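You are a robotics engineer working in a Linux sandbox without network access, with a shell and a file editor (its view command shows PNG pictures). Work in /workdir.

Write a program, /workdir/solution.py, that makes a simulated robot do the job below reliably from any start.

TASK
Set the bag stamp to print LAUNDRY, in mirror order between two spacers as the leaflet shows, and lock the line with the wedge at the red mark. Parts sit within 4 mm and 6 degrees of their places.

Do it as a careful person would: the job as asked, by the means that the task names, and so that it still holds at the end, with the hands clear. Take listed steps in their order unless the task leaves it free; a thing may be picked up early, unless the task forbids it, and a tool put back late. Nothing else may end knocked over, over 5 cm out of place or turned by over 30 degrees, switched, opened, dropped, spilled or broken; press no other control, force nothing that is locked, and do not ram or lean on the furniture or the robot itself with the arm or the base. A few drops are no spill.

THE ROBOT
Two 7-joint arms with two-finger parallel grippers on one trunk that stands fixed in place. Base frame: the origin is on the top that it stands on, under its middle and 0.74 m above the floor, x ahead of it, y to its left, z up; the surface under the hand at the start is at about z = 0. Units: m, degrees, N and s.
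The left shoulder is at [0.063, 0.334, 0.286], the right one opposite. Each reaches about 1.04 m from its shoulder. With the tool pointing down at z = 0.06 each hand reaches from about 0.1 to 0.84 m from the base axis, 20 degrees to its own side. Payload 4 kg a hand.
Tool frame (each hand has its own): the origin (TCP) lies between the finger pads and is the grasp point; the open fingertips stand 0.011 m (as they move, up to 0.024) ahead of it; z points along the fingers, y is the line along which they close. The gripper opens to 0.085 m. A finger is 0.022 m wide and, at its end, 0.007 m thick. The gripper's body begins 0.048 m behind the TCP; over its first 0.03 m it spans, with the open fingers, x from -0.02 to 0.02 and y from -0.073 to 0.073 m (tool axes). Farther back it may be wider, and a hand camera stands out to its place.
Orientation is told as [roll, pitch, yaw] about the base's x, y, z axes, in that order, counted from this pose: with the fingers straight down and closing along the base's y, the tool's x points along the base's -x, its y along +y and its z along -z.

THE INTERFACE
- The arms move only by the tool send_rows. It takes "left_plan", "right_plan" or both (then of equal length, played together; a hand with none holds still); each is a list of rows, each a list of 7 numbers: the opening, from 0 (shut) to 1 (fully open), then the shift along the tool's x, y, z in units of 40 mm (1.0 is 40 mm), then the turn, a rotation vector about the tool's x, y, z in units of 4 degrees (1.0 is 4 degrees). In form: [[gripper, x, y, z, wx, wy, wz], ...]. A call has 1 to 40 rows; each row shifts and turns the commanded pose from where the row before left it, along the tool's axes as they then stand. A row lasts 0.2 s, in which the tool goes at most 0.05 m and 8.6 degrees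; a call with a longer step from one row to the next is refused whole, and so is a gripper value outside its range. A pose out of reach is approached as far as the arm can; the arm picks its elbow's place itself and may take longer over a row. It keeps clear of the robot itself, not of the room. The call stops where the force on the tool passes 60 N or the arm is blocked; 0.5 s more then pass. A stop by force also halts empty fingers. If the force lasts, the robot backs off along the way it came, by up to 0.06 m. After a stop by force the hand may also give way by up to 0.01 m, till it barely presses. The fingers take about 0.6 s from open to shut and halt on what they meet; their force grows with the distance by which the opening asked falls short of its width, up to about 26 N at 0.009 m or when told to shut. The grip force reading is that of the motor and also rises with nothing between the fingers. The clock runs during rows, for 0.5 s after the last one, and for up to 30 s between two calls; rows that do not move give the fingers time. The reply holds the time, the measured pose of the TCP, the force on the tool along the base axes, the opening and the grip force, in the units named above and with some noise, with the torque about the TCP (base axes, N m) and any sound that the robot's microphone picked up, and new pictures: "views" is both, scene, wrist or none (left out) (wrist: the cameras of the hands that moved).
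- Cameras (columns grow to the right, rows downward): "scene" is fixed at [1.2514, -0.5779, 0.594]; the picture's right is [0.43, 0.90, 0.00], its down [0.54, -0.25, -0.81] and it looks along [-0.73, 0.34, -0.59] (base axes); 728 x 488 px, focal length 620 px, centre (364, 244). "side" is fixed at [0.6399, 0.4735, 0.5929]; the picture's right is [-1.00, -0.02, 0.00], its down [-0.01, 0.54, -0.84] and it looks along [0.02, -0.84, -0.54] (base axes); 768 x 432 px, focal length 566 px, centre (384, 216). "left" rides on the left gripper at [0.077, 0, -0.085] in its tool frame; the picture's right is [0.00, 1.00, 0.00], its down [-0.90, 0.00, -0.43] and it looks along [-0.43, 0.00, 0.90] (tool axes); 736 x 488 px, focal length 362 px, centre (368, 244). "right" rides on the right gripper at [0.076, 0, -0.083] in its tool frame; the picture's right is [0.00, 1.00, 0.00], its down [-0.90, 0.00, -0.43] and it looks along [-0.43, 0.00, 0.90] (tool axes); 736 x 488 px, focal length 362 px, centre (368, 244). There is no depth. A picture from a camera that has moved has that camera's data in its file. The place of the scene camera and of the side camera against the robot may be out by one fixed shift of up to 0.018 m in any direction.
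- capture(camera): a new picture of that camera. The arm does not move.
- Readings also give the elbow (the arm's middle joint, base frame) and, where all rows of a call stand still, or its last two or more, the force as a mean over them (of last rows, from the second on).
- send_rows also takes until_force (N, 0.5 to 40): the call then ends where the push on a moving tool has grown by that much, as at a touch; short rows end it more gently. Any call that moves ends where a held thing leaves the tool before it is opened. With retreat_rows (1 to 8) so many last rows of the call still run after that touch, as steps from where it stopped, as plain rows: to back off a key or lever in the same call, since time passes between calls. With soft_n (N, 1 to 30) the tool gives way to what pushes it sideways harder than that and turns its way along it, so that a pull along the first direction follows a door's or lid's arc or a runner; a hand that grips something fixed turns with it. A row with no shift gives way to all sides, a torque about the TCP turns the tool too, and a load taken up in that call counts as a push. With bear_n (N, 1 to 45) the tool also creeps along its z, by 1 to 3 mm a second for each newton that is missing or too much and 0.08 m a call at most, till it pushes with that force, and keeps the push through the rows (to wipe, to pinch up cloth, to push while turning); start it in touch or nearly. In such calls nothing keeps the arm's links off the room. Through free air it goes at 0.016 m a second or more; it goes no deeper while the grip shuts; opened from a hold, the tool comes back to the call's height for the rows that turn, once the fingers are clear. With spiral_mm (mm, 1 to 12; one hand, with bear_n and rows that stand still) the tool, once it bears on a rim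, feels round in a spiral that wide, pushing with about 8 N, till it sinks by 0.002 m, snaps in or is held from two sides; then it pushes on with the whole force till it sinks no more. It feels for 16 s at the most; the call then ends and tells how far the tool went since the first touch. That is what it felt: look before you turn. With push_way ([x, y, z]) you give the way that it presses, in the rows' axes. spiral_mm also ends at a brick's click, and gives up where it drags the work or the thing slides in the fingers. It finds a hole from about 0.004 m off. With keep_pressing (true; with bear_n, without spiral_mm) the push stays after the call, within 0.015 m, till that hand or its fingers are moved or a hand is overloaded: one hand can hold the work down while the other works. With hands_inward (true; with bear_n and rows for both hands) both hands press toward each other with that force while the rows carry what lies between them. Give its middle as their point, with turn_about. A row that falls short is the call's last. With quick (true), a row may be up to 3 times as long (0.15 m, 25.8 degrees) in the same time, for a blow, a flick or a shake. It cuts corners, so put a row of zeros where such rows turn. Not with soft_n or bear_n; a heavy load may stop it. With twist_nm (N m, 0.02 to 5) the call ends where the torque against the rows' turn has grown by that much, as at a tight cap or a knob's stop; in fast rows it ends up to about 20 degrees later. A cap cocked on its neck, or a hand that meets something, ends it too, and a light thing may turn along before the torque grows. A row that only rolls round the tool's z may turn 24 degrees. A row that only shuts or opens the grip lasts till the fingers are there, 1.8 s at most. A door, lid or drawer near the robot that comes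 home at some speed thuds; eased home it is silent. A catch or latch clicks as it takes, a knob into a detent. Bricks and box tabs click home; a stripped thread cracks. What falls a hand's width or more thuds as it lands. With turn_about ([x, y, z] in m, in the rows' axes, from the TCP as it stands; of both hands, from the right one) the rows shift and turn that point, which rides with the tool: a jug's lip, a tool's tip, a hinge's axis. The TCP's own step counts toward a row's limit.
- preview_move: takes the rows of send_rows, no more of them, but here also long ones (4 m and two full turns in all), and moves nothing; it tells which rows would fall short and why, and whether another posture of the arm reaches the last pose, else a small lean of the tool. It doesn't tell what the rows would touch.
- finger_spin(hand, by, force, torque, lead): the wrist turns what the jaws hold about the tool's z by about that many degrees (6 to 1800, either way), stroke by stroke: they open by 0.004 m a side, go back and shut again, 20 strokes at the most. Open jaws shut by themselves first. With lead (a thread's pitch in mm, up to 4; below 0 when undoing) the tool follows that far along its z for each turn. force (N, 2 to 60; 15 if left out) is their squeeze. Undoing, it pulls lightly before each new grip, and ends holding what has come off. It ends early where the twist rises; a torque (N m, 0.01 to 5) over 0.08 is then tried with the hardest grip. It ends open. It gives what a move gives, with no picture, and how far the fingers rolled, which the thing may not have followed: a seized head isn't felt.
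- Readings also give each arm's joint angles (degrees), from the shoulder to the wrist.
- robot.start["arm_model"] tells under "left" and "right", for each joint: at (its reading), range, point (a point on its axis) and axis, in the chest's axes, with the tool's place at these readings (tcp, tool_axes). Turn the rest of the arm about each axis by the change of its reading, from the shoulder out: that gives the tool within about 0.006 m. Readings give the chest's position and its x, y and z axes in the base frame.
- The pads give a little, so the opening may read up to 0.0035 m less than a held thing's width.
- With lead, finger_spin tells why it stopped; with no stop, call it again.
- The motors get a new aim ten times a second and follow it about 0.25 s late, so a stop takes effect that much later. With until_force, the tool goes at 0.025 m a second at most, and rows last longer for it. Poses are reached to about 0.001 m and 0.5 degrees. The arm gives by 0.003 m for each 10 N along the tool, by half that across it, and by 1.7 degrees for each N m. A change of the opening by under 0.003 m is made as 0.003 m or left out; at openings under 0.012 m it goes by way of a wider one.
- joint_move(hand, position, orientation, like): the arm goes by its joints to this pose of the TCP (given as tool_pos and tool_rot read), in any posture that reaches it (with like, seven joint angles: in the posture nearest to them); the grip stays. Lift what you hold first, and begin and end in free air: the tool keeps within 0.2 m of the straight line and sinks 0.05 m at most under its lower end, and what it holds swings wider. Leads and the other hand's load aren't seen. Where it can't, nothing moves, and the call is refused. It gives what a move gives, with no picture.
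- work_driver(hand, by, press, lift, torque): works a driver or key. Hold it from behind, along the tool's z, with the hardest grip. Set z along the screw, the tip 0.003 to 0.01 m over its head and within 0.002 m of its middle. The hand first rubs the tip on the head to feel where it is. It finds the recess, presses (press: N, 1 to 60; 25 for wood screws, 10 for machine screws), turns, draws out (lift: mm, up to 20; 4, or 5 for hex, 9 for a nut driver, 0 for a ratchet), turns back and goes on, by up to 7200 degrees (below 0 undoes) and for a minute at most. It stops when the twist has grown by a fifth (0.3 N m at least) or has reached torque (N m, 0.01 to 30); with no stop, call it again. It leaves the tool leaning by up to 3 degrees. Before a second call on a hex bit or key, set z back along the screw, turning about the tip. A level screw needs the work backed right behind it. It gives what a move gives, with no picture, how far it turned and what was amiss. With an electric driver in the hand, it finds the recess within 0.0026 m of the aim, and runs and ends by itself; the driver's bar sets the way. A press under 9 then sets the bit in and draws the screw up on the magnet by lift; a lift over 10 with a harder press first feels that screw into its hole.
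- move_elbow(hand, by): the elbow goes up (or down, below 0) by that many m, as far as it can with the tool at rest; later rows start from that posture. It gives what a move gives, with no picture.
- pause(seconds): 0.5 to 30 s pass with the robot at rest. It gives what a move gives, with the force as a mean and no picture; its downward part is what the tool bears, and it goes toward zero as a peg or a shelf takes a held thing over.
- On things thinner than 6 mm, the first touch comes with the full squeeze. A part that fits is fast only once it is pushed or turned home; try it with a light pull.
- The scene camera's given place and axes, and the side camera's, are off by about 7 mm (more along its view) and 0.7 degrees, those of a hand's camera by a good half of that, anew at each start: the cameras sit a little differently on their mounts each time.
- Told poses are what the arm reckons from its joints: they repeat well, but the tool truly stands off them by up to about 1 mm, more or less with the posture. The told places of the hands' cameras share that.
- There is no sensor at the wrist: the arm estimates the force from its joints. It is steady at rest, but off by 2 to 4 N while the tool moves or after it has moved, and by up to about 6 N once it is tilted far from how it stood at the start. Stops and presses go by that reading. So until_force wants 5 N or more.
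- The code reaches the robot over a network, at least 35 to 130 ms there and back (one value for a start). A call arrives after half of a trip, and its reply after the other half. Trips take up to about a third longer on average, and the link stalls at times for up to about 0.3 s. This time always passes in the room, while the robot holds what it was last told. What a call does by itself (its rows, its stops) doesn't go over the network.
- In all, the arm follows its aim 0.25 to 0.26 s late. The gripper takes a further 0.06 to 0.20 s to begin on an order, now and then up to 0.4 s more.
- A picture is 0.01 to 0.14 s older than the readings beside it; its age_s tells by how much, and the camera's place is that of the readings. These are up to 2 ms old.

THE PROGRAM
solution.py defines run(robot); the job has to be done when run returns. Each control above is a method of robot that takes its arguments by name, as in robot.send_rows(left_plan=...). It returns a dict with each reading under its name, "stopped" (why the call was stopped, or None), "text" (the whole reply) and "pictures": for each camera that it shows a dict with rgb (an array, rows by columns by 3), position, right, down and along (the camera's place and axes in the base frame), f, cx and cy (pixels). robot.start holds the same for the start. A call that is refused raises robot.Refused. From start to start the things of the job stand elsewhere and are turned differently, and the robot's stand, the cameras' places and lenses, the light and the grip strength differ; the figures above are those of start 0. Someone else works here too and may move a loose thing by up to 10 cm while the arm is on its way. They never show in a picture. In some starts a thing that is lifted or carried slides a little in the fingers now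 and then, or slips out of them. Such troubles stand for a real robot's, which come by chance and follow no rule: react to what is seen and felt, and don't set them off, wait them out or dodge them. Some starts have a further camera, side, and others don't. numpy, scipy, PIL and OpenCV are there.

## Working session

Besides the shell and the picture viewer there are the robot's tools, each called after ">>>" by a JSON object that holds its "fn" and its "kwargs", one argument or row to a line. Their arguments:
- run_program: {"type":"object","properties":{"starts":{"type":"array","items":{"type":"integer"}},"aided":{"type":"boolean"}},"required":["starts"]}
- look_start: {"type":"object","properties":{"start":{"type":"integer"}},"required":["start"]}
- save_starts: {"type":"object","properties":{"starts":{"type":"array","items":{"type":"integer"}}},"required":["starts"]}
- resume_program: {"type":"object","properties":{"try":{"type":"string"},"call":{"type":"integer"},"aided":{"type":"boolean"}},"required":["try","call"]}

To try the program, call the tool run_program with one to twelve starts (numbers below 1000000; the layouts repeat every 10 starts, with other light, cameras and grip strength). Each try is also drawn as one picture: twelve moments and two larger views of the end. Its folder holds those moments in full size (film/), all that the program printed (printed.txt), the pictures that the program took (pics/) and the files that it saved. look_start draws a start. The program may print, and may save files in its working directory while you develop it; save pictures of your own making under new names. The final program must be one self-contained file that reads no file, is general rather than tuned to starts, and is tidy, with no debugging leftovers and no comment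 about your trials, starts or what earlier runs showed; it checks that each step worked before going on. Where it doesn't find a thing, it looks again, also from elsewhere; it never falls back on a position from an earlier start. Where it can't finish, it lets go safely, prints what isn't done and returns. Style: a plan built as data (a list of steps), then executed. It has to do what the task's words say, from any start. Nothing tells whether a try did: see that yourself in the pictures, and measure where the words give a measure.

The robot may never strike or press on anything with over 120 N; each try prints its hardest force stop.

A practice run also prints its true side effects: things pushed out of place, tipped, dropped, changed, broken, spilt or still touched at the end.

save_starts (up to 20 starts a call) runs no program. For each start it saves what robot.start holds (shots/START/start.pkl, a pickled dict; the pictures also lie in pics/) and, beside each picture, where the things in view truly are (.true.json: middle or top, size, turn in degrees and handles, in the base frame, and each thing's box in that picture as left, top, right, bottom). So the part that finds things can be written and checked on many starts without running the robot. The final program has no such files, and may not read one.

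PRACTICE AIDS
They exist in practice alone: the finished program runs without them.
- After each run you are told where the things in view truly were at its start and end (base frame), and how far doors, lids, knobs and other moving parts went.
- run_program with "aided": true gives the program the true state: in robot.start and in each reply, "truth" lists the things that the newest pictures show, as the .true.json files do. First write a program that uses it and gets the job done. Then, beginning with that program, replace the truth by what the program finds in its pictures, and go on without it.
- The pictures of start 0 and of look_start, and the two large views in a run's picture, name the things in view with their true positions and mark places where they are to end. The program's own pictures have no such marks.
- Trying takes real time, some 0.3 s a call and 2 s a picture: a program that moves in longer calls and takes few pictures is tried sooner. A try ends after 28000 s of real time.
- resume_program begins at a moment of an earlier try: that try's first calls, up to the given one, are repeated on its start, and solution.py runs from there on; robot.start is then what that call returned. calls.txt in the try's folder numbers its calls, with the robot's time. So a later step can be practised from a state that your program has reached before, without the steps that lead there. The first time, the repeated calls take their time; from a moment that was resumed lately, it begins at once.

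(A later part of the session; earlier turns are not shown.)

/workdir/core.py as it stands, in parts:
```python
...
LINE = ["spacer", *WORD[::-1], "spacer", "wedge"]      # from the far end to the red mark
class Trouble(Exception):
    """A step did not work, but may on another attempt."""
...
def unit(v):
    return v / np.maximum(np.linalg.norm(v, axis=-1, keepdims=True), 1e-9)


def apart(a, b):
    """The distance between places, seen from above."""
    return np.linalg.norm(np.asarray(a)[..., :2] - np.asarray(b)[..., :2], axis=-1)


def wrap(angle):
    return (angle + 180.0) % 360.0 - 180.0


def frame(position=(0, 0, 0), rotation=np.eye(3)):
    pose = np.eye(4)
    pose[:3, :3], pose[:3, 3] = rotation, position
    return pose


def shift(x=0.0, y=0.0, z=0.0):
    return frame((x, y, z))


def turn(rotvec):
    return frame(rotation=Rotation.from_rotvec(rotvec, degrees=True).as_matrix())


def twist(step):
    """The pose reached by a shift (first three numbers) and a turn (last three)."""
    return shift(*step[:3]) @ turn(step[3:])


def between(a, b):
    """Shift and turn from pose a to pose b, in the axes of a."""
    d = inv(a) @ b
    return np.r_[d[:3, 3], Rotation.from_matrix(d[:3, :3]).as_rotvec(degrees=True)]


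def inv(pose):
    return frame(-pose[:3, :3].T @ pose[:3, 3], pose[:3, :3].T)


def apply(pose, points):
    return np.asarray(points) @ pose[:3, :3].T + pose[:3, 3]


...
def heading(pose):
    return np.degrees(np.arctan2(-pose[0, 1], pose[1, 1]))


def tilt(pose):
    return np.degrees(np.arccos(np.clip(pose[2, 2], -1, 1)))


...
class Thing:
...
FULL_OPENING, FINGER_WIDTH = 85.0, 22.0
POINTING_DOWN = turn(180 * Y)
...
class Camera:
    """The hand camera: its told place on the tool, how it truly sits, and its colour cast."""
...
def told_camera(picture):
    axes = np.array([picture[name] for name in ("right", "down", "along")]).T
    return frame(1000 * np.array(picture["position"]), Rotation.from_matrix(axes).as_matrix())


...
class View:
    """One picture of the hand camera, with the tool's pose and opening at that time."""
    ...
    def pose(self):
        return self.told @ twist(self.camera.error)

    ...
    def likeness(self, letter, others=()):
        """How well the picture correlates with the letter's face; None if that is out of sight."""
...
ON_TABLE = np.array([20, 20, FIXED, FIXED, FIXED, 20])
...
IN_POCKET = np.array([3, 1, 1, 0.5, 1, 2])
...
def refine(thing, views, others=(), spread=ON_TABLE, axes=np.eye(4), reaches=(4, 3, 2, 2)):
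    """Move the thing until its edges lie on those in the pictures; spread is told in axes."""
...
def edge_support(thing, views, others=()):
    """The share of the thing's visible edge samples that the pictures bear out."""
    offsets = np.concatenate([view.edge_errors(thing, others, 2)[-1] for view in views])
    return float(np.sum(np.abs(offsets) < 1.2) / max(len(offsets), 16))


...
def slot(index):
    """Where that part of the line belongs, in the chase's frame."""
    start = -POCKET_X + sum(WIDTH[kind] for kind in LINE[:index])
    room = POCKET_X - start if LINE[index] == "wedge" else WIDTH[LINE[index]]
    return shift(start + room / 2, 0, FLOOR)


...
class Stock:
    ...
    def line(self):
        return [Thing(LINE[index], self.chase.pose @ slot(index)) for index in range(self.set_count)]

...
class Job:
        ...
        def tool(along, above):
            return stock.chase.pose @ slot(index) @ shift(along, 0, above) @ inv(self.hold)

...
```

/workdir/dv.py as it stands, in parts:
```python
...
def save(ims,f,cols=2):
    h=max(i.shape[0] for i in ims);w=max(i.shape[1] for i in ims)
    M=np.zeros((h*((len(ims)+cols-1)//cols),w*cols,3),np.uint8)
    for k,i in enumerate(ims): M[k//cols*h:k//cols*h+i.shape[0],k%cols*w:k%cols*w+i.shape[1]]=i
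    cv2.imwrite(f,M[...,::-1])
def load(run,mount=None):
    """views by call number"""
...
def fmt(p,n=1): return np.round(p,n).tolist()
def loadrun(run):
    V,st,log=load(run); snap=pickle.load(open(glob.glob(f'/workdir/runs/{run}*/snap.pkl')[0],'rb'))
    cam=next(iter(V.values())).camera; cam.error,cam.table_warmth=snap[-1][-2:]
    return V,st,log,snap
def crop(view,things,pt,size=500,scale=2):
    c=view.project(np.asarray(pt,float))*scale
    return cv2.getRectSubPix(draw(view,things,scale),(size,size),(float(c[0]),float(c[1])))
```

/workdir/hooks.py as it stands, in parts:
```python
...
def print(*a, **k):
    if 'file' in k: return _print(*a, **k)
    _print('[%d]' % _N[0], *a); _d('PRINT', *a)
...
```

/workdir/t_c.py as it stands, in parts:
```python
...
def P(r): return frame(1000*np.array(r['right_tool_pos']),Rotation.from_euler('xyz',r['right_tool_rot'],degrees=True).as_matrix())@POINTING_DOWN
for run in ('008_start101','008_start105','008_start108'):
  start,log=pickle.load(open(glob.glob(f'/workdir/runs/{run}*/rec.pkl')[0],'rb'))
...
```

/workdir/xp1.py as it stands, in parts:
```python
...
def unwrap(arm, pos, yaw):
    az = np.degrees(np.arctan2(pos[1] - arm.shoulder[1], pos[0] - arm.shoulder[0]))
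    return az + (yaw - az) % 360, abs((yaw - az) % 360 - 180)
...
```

View /workdir/v/a.png

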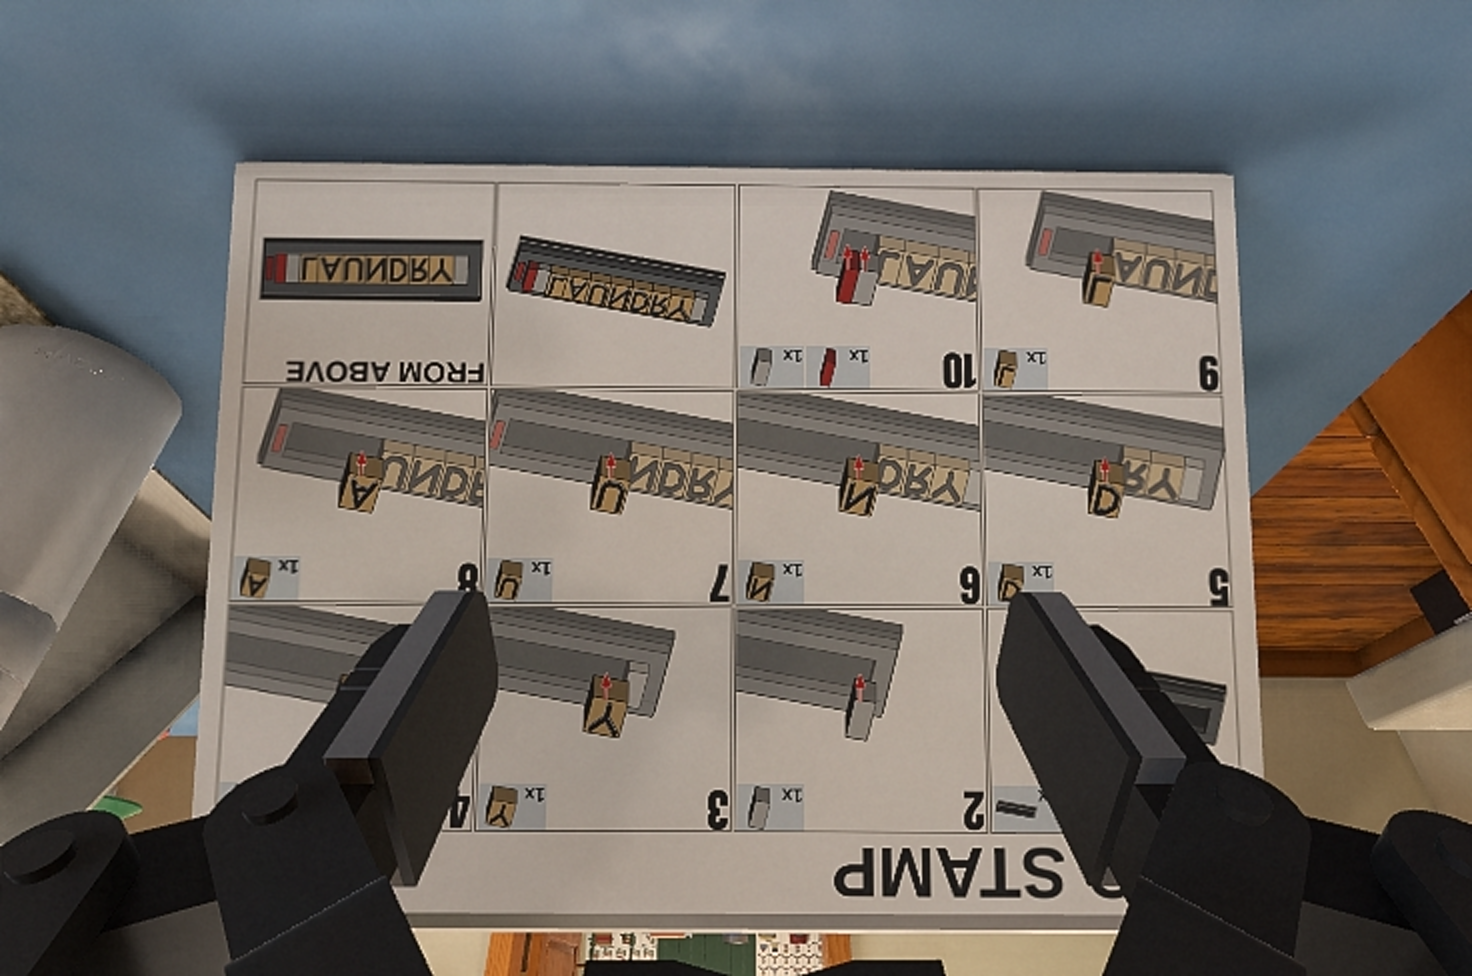

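```bash
cd /workdir; grep -E "hold" runs/008_start105/dbg.txt | awk '{printf "%s  ", $0; if (NR%2==0) print ""}' | cut -c1-200; sed -n '/^\[306\]/,/^\[341\]/p' runs/008_start105/dbg.txt | cut -c1-200; python - <<'E'
import pickle,numpy as np
s,log=pickle.load(open('/workdir/runs/008_start105/rec.pkl','rb'))
for n in range(314,328):
    name,kw,r=log[n-1]
    if name=='send_rows': print(n,np.round(np.array(kw['right_plan']).sum(0)[1:4]*40,2),len(kw['right_plan']),r['right_tool_pos'],r['right_contact_force'],r['stopped'],r['t'])
E
```

```text
[68] hold [-0.4, -0.2, -0.1, -0.1, 1.2, 0.5] 0.97  [71] hold [0.0, -0.1, -0.1, -0.1, 0.1, 0.2] 0.92  
[89] hold [-0.8, -0.2, -0.0, -0.0, 0.2, -0.1] 1.0  [92] hold [-0.1, -0.0, 0.0, -0.0, 0.2, -0.0] 1.0  
[95] hold [-0.1, -0.0, 0.0, -0.0, 0.1, 0.0] 1.0  [114] hold [-0.0, -1.2, -2.9, 7.8, 0.2, 0.2] 0.97  
[130] hold [-0.4, -0.1, -0.1, -0.1, -0.2, 0.1] 0.9  [133] hold [-0.0, -0.0, -0.0, -0.1, 0.2, 0.1] 0.89  
[136] hold [0.0, -0.0, -0.0, -0.1, -0.0, 0.0] 0.87  [154] hold [-0.5, -0.1, -0.1, -0.1, -0.4, 0.2] 0.87  
[157] hold [-0.0, 0.0, -0.0, -0.0, 0.1, 0.1] 0.86  [197] hold [-0.1, -0.1, -0.2, -0.1, -0.0, -0.1] 0.89  
[200] hold [0.0, -0.0, -0.1, -0.1, 0.1, -0.0] 0.85  [218] hold [-0.5, -0.1, -0.1, 0.0, 0.1, -0.1] 0.91  
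[221] hold [-0.1, -0.0, -0.0, -0.0, 0.2, -0.0] 0.89  [239] hold [-0.4, -0.1, -0.2, 0.0, 0.2, -0.1] 0.98  
[242] hold [-0.2, -0.0, -0.0, -0.0, 0.4, -0.0] 0.98  [260] hold [0.0, -0.1, -0.1, 0.4, 0.1, -0.0] 0.98  
[276] hold [-0.6, -0.1, -0.2, -0.1, -0.0, 0.1] 1.0  [279] hold [-0.4, 0.0, -0.0, -0.0, 1.1, -0.0] 0.9  
[282] hold [-0.2, -0.0, -0.0, -0.0, 0.7, 0.0] 0.9  [300] hold [0.3, 0.0, -0.1, 0.0, -1.1, 0.0] 0.97  
[316] hold [0.7, -0.1, -1.4, -0.0, -0.8, 0.1] 1.0  [319] hold [0.6, -0.2, 0.1, 0.0, -1.7, -0.2] 1.0  
[322] hold [-0.5, -0.0, -11.0, 0.0, -17.7, -0.1] 1.0  [387] hold [-0.5, 0.1, -0.3, 0.2, 0.6, -0.1] 0.86  
[403] hold [0.1, -0.1, -0.2, 0.0, 1.2, -0.0] 0.96  [406] hold [-0.8, 0.0, -0.0, 0.1, 1.8, -0.3] 1.0  
[409] hold [-0.4, 0.0, -0.0, -0.0, 0.9, -0.0] 0.92  [428] hold [0.0, 0.0, -0.2, 0.1, -0.9, -0.3] 1.0  
[431] hold [0.0, 0.0, -0.0, 0.1, -0.1, -0.0] 1.0  
[306] confirm spacer True [-0.1, -0.1, 0.0, -0.0, 0.0, -0.2] 0.85
[306] PICK spacer [630.0, -400.0, 11.0] tilt 0 cost 0 lean 0 w 30 None [162.0, 0.0, 50.0, -46.0]
[309] confirm spacer True [-0.3, 0.1, 0.0, -0.0, -0.0, 0.1] 0.86
[311] feel [0.0, 0.8, 0.3, -0.0, -0.1, -0.2] [-1.0, -0.2, -0.2]
[312]   joints [1.0, 52.0, 14.0, 79.0, -14.0, 51.0, -35.0] w 30.0
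[316] hold [0.7, -0.1, -1.4, -0.0, -0.8, 0.1] 1.0
[316] confirm chase True [-0.0, 0.0, 0.0, 0.0, 0.0, -0.0] 0.99
[317] feel [-0.2, 0.3, -0.0, 0.2, -0.1, 0.1] [-1.1, 1.0, 0.0]
[319] hold [0.6, -0.2, 0.1, 0.0, -1.7, -0.2] 1.0
[319] confirm chase True [-0.0, 0.1, 0.0, 0.0, 0.0, 0.0] 1.0
[320] feel [-0.0, -0.0, -0.3, -0.1, -0.1, -0.3] [-2.0, 0.3, -1.3]
[322] hold [-0.5, -0.0, -11.0, 0.0, -17.7, -0.1] 1.0
[322] confirm chase True [-0.0, -0.1, -0.0, 0.0, 0.0, -0.0] 0.63
[323] feel [0.4, -1.0, -0.5, -0.1, -0.2, -0.1] [-0.2, 0.4, -0.2]
[324] feel [3.6, -1.4, -7.0, -0.1, -0.2, -0.1] [0.2, -0.1, 0.3]
[324] PRINT the spacer does not go into the pocket; looking again
[327] feel [-0.6, 0.1, -1.2, 0.0, 0.1, -0.1] [-2.1, 0.6, -1.2]
[341] TAKE 4 missing [] new [('spacer', [487.4, -430.9, 11.0], 0, 0.87)] cam [-3.01, -2.24, 2.3, -0.11, -0.09, 0.45]
314 [-2.5469e+02  5.4800e+01 -3.0000e-02] 14 [0.3843, -0.29, 0.0788] [-1.7, 0.1, 0.4] None 464.4
315 [0. 0. 0.] 1 [0.3845, -0.2901, 0.0785] [-1.7, 0.2, 0.3] None 465.1
317 [ 0.09 -0.   16.83] 5 [0.3842, -0.2903, 0.062] [-1.1, 1.0, 0.0] None 467.2
318 [0. 0. 0.] 1 [0.3841, -0.2903, 0.0622] [-1.0, 1.0, 0.1] None 467.9
320 [-0.44  0.16  0.21] 1 [0.3839, -0.2901, 0.0621] [-2.0, 0.3, -1.3] None 469.0
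321 [0. 0. 0.] 1 [0.3839, -0.2901, 0.0621] [-1.9, 0.3, -1.3] None 469.8
323 [-13.72  -0.13  -9.08] 5 [0.37, -0.2846, 0.0692] [-0.2, 0.4, -0.2] None 475.8
324 [-4.63  0.47 12.46] 7 [0.3709, -0.2845, 0.0634] [0.2, -0.1, 0.3] None 477.2
325 [ 1.475e+01  2.000e-02 -4.039e+01] 4 [0.3707, -0.2846, 0.1065] [-0.5, 0.0, -0.9] None 478.9
326 [144.24  39.67  68.69] 10 [0.4801, -0.4131, 0.0912] [-0.8, -0.5, -0.2] None 481.5
327 [-18.13  -0.09  49.8 ] 27 [0.4795, -0.4123, 0.0391] [-2.1, 0.6, -1.2] None 487.4
```

```bash
cd /workdir; python - <<'E'
import pickle,numpy as np
s,log=pickle.load(open('/workdir/runs/008_start105/rec.pkl','rb'))
for n in (324,):
    name,kw,r=log[n-1]; print(kw); print(r['text']); print({k:v for k,v in r.items() if k not in('text','pictures')})
from collections import Counter
import re,glob
c=Counter()
for f in glob.glob('runs/00[578]*/rec.pkl'):
    s,log=pickle.load(open(f,'rb'))
    for name,kw,r in log:
        for l in r['text'].split('\n'):
            c[re.sub(r'[-\d.]+','#',l)[:170]]+=1
for k,v in c.most_common(): print(v,k)
E
```

```text
{'right_plan': [[0.23529411764705882, -0.016496678970791833, 0.0016465038423980616, 0.044497435145743225, 0.0012819326203281438, 0.003656613240062453, 0.001155156343927215], [0.23529411764705882, -0.016507904712234733, 0.0016518168093980989, 0.04449307485168994, 0.0012819326203284693, 0.003656613240062776, 0.0011551563439262543], [0.23529411764705882, -0.016519128911664894, 0.0016571302912609554, 0.04448871121661888, 0.0012819326203283323, 0.003656613240062248, 0.0011551563439270397], [0.23529411764705882, -0.016530351568195555, 0.0016624442875588842, 0.044484344240875016, 0.0012819326203284817, 0.0036566132400630324, 0.0011551563439256857], [0.23529411764705882, -0.01654157268093428, 0.001667758797875507, 0.04447997392480829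, 0.0012819326203283778, 0.0036566132400631937, 0.0011551563439270492], [0.23529411764705882, -0.016552792248980097, 0.001673073821780946, 0.04447560026876651, 0.0012819326203280601, 0.0036566132400616983, 0.0011551563439272461], [0.23529411764705882, -0.016564010271441987, 0.001678389358856691, 0.04447122327309714, 0.0012819326203283772, 0.0036566132400629066, 0.001155156343926671]], 'until_force': 6.0}
t: 477.2
left_tool_pos: [0.3998, 0.2999, 0.3306]
left_tool_rot: [0.1, 0.0, 0.0]
left_contact_force: [0.3, 2.1, -0.9]
left_ft_torque: [-0.36, 0.07, -0.06]
left_grip_width: 0.0852
left_gripper_force: 0.0
left_joint angles: [6.9, 4.5, 2.1, 97.5, -0.1, 78.0, 175.3]
left_elbow: [0.0939, 0.331, 0.7051]
right_tool_pos: [0.3709, -0.2845, 0.0634]
right_tool_rot: [0.1, 19.9, 162.8]
right_contact_force: [0.2, -0.1, 0.3]
right_ft_torque: [0.22, -0.07, 0.09]
right_grip_width: 0.03
right_gripper_force: 39.5
right_joint angles: [-28.5, 65.1, -86.0, 145.0, 93.3, 81.3, -134.6]
right_elbow: [0.3879, -0.5211, 0.4679]
right hand out of reach, approached as far as the arm can: row 4 (row 4: joint 4 at its end (1 is at the shoulder); short by 0.004 m and 0.0 degrees)
right joints allow a turn about the tool's z of: [40.0, -310.0]
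chest position: [-0.0, -0.0, 0.2859]
chest axes: [[1.0, 0.0, 0.0], [0.0, 1.0, 0.0], [0.0, 0.0, 1.0]]
{'stopped': None, 't': 477.2, 'left_tool_pos': [0.3998, 0.2999, 0.3306], 'left_tool_rot': [0.1, 0.0, 0.0], 'left_contact_force': [0.3, 2.1, -0.9], 'left_ft_torque': [-0.36, 0.07, -0.06], 'left_grip_width': 0.0852, 'left_gripper_force': 0.0, 'left_joint angles': [6.9, 4.5, 2.1, 97.5, -0.1, 78.0, 175.3], 'left_elbow': [0.0939, 0.331, 0.7051], 'right_tool_pos': [0.3709, -0.2845, 0.0634], 'right_tool_rot': [0.1, 19.9, 162.8], 'right_contact_force': [0.2, -0.1, 0.3], 'right_ft_torque': [0.22, -0.07, 0.09], 'right_grip_width': 0.03, 'right_gripper_force': 39.5, 'right_joint angles': [-28.5, 65.1, -86.0, 145.0, 93.3, 81.3, -134.6], 'right_elbow': [0.3879, -0.5211, 0.4679], 'right hand out of reach, approached as far as the arm can': 'row 4 (row 4: joint 4 at its end (1 is at the shoulder); short by 0.004 m and 0.0 degrees)', "right joints allow a turn about the tool's z of": [40.0, -310.0], 'chest position': [-0.0, -0.0, 0.2859], 'chest axes': [[1.0, 0.0, 0.0], [0.0, 1.0, 0.0], [0.0, 0.0, 1.0]]}
1586 t: #
1586 left_tool_pos: [#, #, #]
1586 left_tool_rot: [#, #, #]
1586 left_contact_force: [#, #, #]
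1586 left_ft_torque: [#, #, #]
1586 left_grip_width: #
1586 left_gripper_force: #
1586 left_joint angles: [#, #, #, #, #, #, #]
1586 left_elbow: [#, #, #]
1586 right_tool_pos: [#, #, #]
1586 right_tool_rot: [#, #, #]
1586 right_contact_force: [#, #, #]
1586 right_ft_torque: [#, #, #]
1586 right_grip_width: #
1586 right_gripper_force: #
1586 right_joint angles: [#, #, #, #, #, #, #]
1586 right_elbow: [#, #, #]
1586 chest position: [#, #, #]
1586 chest axes: [[#, #, #], [#, #, #], [#, #, #]]
1577 right joints allow a turn about the tool's z of: [#, #]
627 left_mean force: [#, #, #]
627 right_mean force: [#, #, #]
479 taken
52 hardest press of base, trunk or arm so far: # N
50 stopped in row # (right hand): the force on the tool changed by as much as was asked; the commanded pose now lies on the row's line, as far along as the tool got
9 left joints allow a turn about the tool's z of: [#, #]
4 stopped in row # (right hand): the held thing left the tool; the commanded pose is now the measured one
4 right hand out of reach, approached as far as the arm can: row # (row #: joint # at its end (# is at the shoulder); short by # m and # degrees)
4 the right upper arm leant on something, up to # N
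```

```bash
cd /workdir; cat > t_d.py <<'E'
from dv import *
ims=[]
for run,n,cx in (('008_start105',290,None),('008_start108',247,None)):
    V,st,log,snap=loadrun(run); v=V[n]
    ch=Thing('chase',[s for s in snap if s[5] is not None][-1][5]); line=lambda:[Thing(LINE[i],ch.pose@slot(i)) for i in range(8)]
    refine(ch,[v],line(),ON_TABLE,ch.pose,(12,7,5,3,2,2)); L=line(); m=L[7]; o=[ch]+L[:7]
    for re in ((4,3,2,2),(6,4,3,2,2),(8,6,4,3,2,2)):
        p=refine(Thing('L',m.pose),[v],o,IN_POCKET,m.pose,re); print(run,re,fmt(between(m.pose,p.pose)),edge_support(p,[v],o),v.likeness(p,o))
        if re[0]!=6: ims.append(crop(v,[p],p.middle,400,4))
save(ims,'v/a.png',4)
E
python t_d.py
```

```text
008_start105 (4, 3, 2, 2) [1.4, 0.4, 0.2, -0.0, 0.1, 0.2] 0.660377358490566 0.7489886980481038
008_start105 (6, 4, 3, 2, 2) [-1.7, 0.4, -0.1, 0.0, -0.0, -0.5] 0.78 0.45729871843745873
008_start105 (8, 6, 4, 3, 2, 2) [-1.7, 0.4, -0.1, -0.0, -0.0, -0.5] 0.8 0.45709216416683734
008_start108 (4, 3, 2, 2) [1.3, -0.1, 0.2, 0.0, 0.0, 0.1] 0.660377358490566 0.7757503390667974
008_start108 (6, 4, 3, 2, 2) [1.3, -0.1, 0.2, 0.0, 0.0, 0.1] 0.660377358490566 0.775727552370339
008_start108 (8, 6, 4, 3, 2, 2) [-2.0, -0.2, -0.0, -0.0, -0.0, -0.0] 0.74 0.28308964297329675
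```

View /workdir/v/a.png

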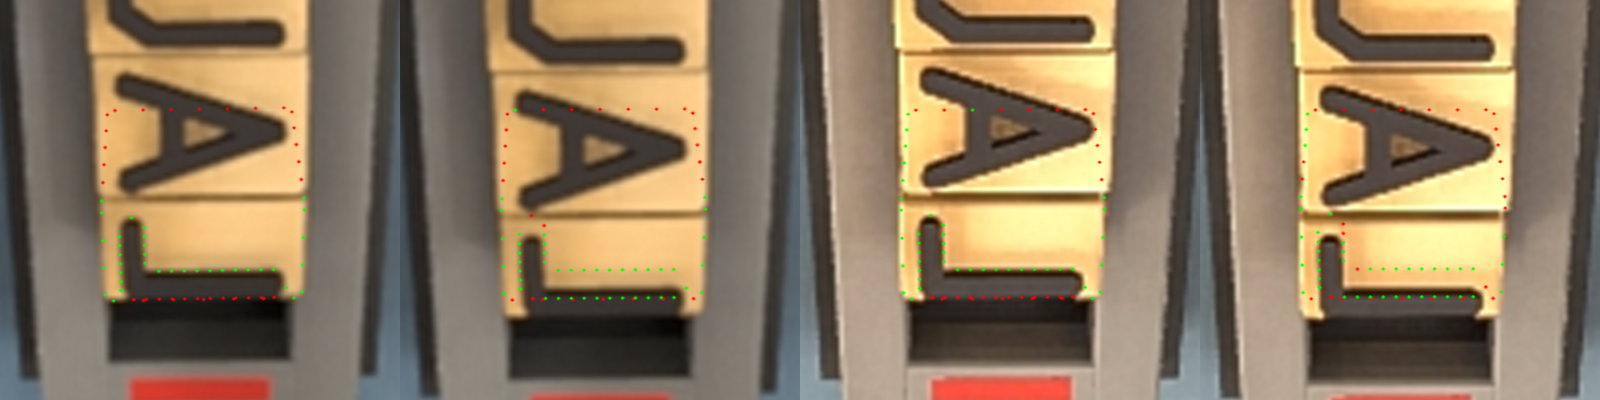

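```bash
cd /workdir; cp -r src src_v2; cat > src/40_arm.py <<'E'


# ---------------------------------------------------------------- the arm

def tool_pose(position, yaw):
    """Fingers down, the hand camera looking toward yaw."""
    return shift(*position) @ turn(yaw * Z) @ POINTING_DOWN


def lean_and_yaw(tool):
    """The tool's turn as a yaw with the fingers down, followed by a lean about a level axis."""
    lean = tilt(tool @ POINTING_DOWN) * unit(np.cross(-Z, tool[:3, 2]))
    return lean, heading(turn(-lean) @ tool)


class Arm:
    """One hand, moved along straight lines; it keeps track of the pose last commanded."""

    def __init__(self, robot, side):
        self.robot, self.side = robot, side
        self.read(robot.start)
        self.camera = Camera(inv(self.pose) @ told_camera(robot.start["pictures"][side]))
        self.aim, self.asked = self.pose, FULL_OPENING
        points = robot.start["arm_model"][side]["point"]
        joints = 1000 * (np.array(points) + robot.start["chest position"])
        self.shoulder = np.array([*joints[0, :2], joints[1, 2]])
        self.upper_arm, self.forearm, self.hand = np.linalg.norm(
            np.diff([self.shoulder, joints[3], joints[5], self.position], axis=0), axis=1)

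    def read(self, reply):
        rotation = Rotation.from_euler("xyz", reply[f"{self.side}_tool_rot"], degrees=True)
        position = 1000 * np.array(reply[f"{self.side}_tool_pos"])
        self.pose = frame(position, rotation.as_matrix()) @ POINTING_DOWN
        self.opening = 1000 * reply[f"{self.side}_grip_width"]
        self.elbow_height = 1000 * reply[f"{self.side}_elbow"][2]

    @property
    def position(self):
        return self.pose[:3, 3]

    def bearing(self, place):
        x, y = np.asarray(place)[:2] - self.shoulder[:2]
        return np.degrees(np.arctan2(y, x))

    def elbow_and_wrist(self, tool):
        """Where they are for this tool pose, with the elbow at its highest."""
        wrist = apply(tool, -self.hand * Z)
        length, outward = np.linalg.norm(wrist - self.shoulder), unit(wrist - self.shoulder)
        along = (self.upper_arm ** 2 + length ** 2 - self.forearm ** 2) / (2 * length)
        above = np.sqrt(max(self.upper_arm ** 2 - along ** 2, 0))
        return self.shoulder + along * outward + above * unit(Z - outward[2] * outward), wrist

    def underside(self, tool):
        """Points under the arm's links, with room for the elbow to sag."""
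        elbow, wrist = self.elbow_and_wrist(tool)
        return np.linspace([(self.shoulder + elbow) / 2, wrist], elbow, 5).reshape(-1, 3) - 110 * Z

    def posture(self, tool):
        """With the elbow up: the length to spare, and the wrist's swivel, bend and roll."""
        elbow, wrist = self.elbow_and_wrist(tool)
        forearm, level = unit(wrist - elbow), unit(np.cross(Z, wrist - self.shoulder))
        axes = np.array([np.cross(level, forearm), level, forearm]) @ tool[:3, :3]
        spare = self.upper_arm + self.forearm - np.linalg.norm(wrist - self.shoulder)
        swivel, roll = np.degrees(np.arctan2([axes[1, 2], axes[2, 1]], [axes[0, 2], axes[2, 0]]))
        return spare, swivel, tilt(axes), roll

    def strain(self, tool):
        """Zero where the arm is at ease, growing toward its limits, infinite beyond them."""
        spare, swivel, bend, roll = self.posture(tool)
        margins = np.array([(spare - 25) / 30, (470 - spare) / 20, (110 - abs(swivel)) / 30,
                            (bend - 6) / 14, (108 - bend) / 12, (158 - abs(roll)) / 25])
        return np.inf if margins.min() < 0 else float(10 * np.sum(np.maximum(1 - margins, 0) ** 2))

    def way(self, start, goal):
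        """Poses from start to goal, turning whichever way keeps the wrist within its range."""
        (lean, yaw), (last_lean, last_yaw) = lean_and_yaw(start), lean_and_yaw(goal)

        def poses(swing):
            angle = max(abs(swing), 2 * np.linalg.norm(last_lean - lean))
            count = int(max(angle / 20, apart(start[:3, 3], goal[:3, 3]) / 120, 1))
            return [shift(*(1 - t) * start[:3, 3] + t * goal[:3, 3])
                    @ turn((1 - t) * lean + t * last_lean) @ tool_pose((0, 0, 0), yaw + t * swing)
                    for t in np.linspace(0, 1, count + 1)]

        def winding(way):
            return np.abs(np.unwrap([self.posture(tool)[3] for tool in way], period=360)).max()

        swing = wrap(last_yaw - yaw)
        short, long = poses(swing), poses(swing - np.copysign(360, swing))
        return (short if winding(short) < max(170, winding(long)) else long)[1:]

    def row(self, step=np.zeros(6)):
        return [self.asked / FULL_OPENING, *(step[:3] / 40).tolist(), *(step[3:] / 4).tolist()]

    def send(self, rows, **options):
        """Play the rows; tell whether they were stopped."""
        for first in range(0, len(rows), 40):
            plan = {f"{self.side}_plan": rows[first:first + 40]}
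            reply = self.robot.send_rows(**plan, **options)
            self.read(reply)
            if reply["stopped"]:
                return True
        return False

    def has_reached(self, goal):
        return bool((np.abs(between(goal, self.pose)) < [4, 4, 4, 2, 2, 2]).all())

    def reckon(self, goal, stopped=False):
        """The tool scatters about the commanded pose, so one reading counts only in part."""
        trust = 0.4 if self.has_reached(goal) and not stopped else 1.0
        self.aim = goal @ twist(trust * between(goal, self.pose))

    def follow(self, poses, pace=40.0, **options):
        """Go through the poses at pace mm a row; tell whether the arm was stopped."""
        rows = []
        for here, goal in zip([self.aim, *poses], poses):
            step = between(here, goal)
            distance, angle = np.linalg.norm(step[:3]), np.linalg.norm(step[3:])
            count = int(np.ceil(max(distance / pace, angle / 8.0, 1)))
            way = [here @ twist(step * k / count) for k in range(count + 1)]
            rows += [self.row(between(a, b)) for a, b in zip(way, way[1:])]
        stopped = self.send(rows, **options)
        self.reckon(poses[-1], stopped)
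        return stopped

    def travel(self, goal, pace=40.0):
        """Through free air, in stretches short enough to keep the elbow up."""
        way = self.way(self.aim, goal)
        for stretch in np.array_split(way, (len(way) + 4) // 5):
            if self.follow(list(stretch), pace):
                raise Trouble("the hand was stopped on its way, or lost what it held")
            self.raise_elbow()
        if not self.has_reached(goal):
            raise Trouble("the hand did not get to where it was sent")

    def raise_elbow(self):
        """The elbow sinks as the hand turns to and fro, and would come down on the leaflet."""
        highest = self.elbow_and_wrist(self.pose)[0][2]
        sag = highest - self.elbow_height
        if sag > max(10, 0.12 * (highest - self.shoulder[2])):
            self.read(self.robot.move_elbow(hand=self.side, by=0.9 * sag / 1000))

    def feel(self, *poses, pace=3.0, force=6.0):
        """Go gently through the poses, stopping at a touch; tell by how much it fell short."""
        self.follow(poses, pace, until_force=force)
        return np.linalg.norm(poses[-1][:3, 3] - self.position)

    def rise(self, height, pace=15.0):
        self.follow([shift(z=height) @ self.aim], pace)

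    def grip(self, opening):
        self.asked = float(np.clip(opening, 0, FULL_OPENING))
        self.send([self.row()])

    def look(self):
        self.send([self.row()])
        picture = self.robot.capture(camera=self.side)["pictures"][self.side]
        view = View(picture, self.camera, self.opening)
        self.pose = view.tool
        self.reckon(self.aim)
        return view
E
cat > t_f.py <<'E'
from dv import *
for run in ('008_start101','008_start108'):
    start,log=pickle.load(open(glob.glob(f'/workdir/runs/{run}*/rec.pkl')[0],'rb'))
    class R: pass
    R.start=start; arm=Arm(R,'right'); print(arm.shoulder,arm.upper_arm,arm.forearm,arm.hand)
    for n,(name,kw,r) in enumerate(log,1):
        if 'right_tool_pos' in r and name!='capture' and abs(r['right_joint angles'][2])<2.5 and len(kw.get('right_plan',[]))>4:
            arm.read(r); print(n,fmt(r['right_joint angles'],0),fmt(np.array(r['right_elbow'])*1000,0),fmt(arm.elbow_and_wrist(arm.pose)[0],0),fmt(arm.posture(arm.pose),0))
E
python t_f.py
```

```text
[  60.  -330.1  285.9] 420.83501517815733 314.4123566274074 309.70041976077454
10 [26.0, 34.0, 1.0, 62.0, -0.0, 84.0, -90.0] [276.0, -230.0, 633.0] [274.0, -226.0, 633.0] [102.0, -0.0, 84.0, -90.0]
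405 [-13.0, 46.0, -2.0, 81.0, 2.0, 53.0, 14.0] [354.0, -402.0, 578.0] [357.0, -389.0, 578.0] [172.0, -0.0, 53.0, 15.0]
409 [-13.0, 50.0, -2.0, 83.0, 2.0, 47.0, 14.0] [372.0, -405.0, 558.0] [374.0, -393.0, 559.0] [180.0, 0.0, 47.0, 15.0]
[  60.  -329.9  285.8] 420.87924634032504 314.36795320134013 309.7
181 [-8.0, 64.0, -0.0, 51.0, -4.0, 35.0, 7.0] [433.0, -390.0, 471.0] [434.0, -383.0, 472.0] [70.0, 4.0, 35.0, 7.0]
```

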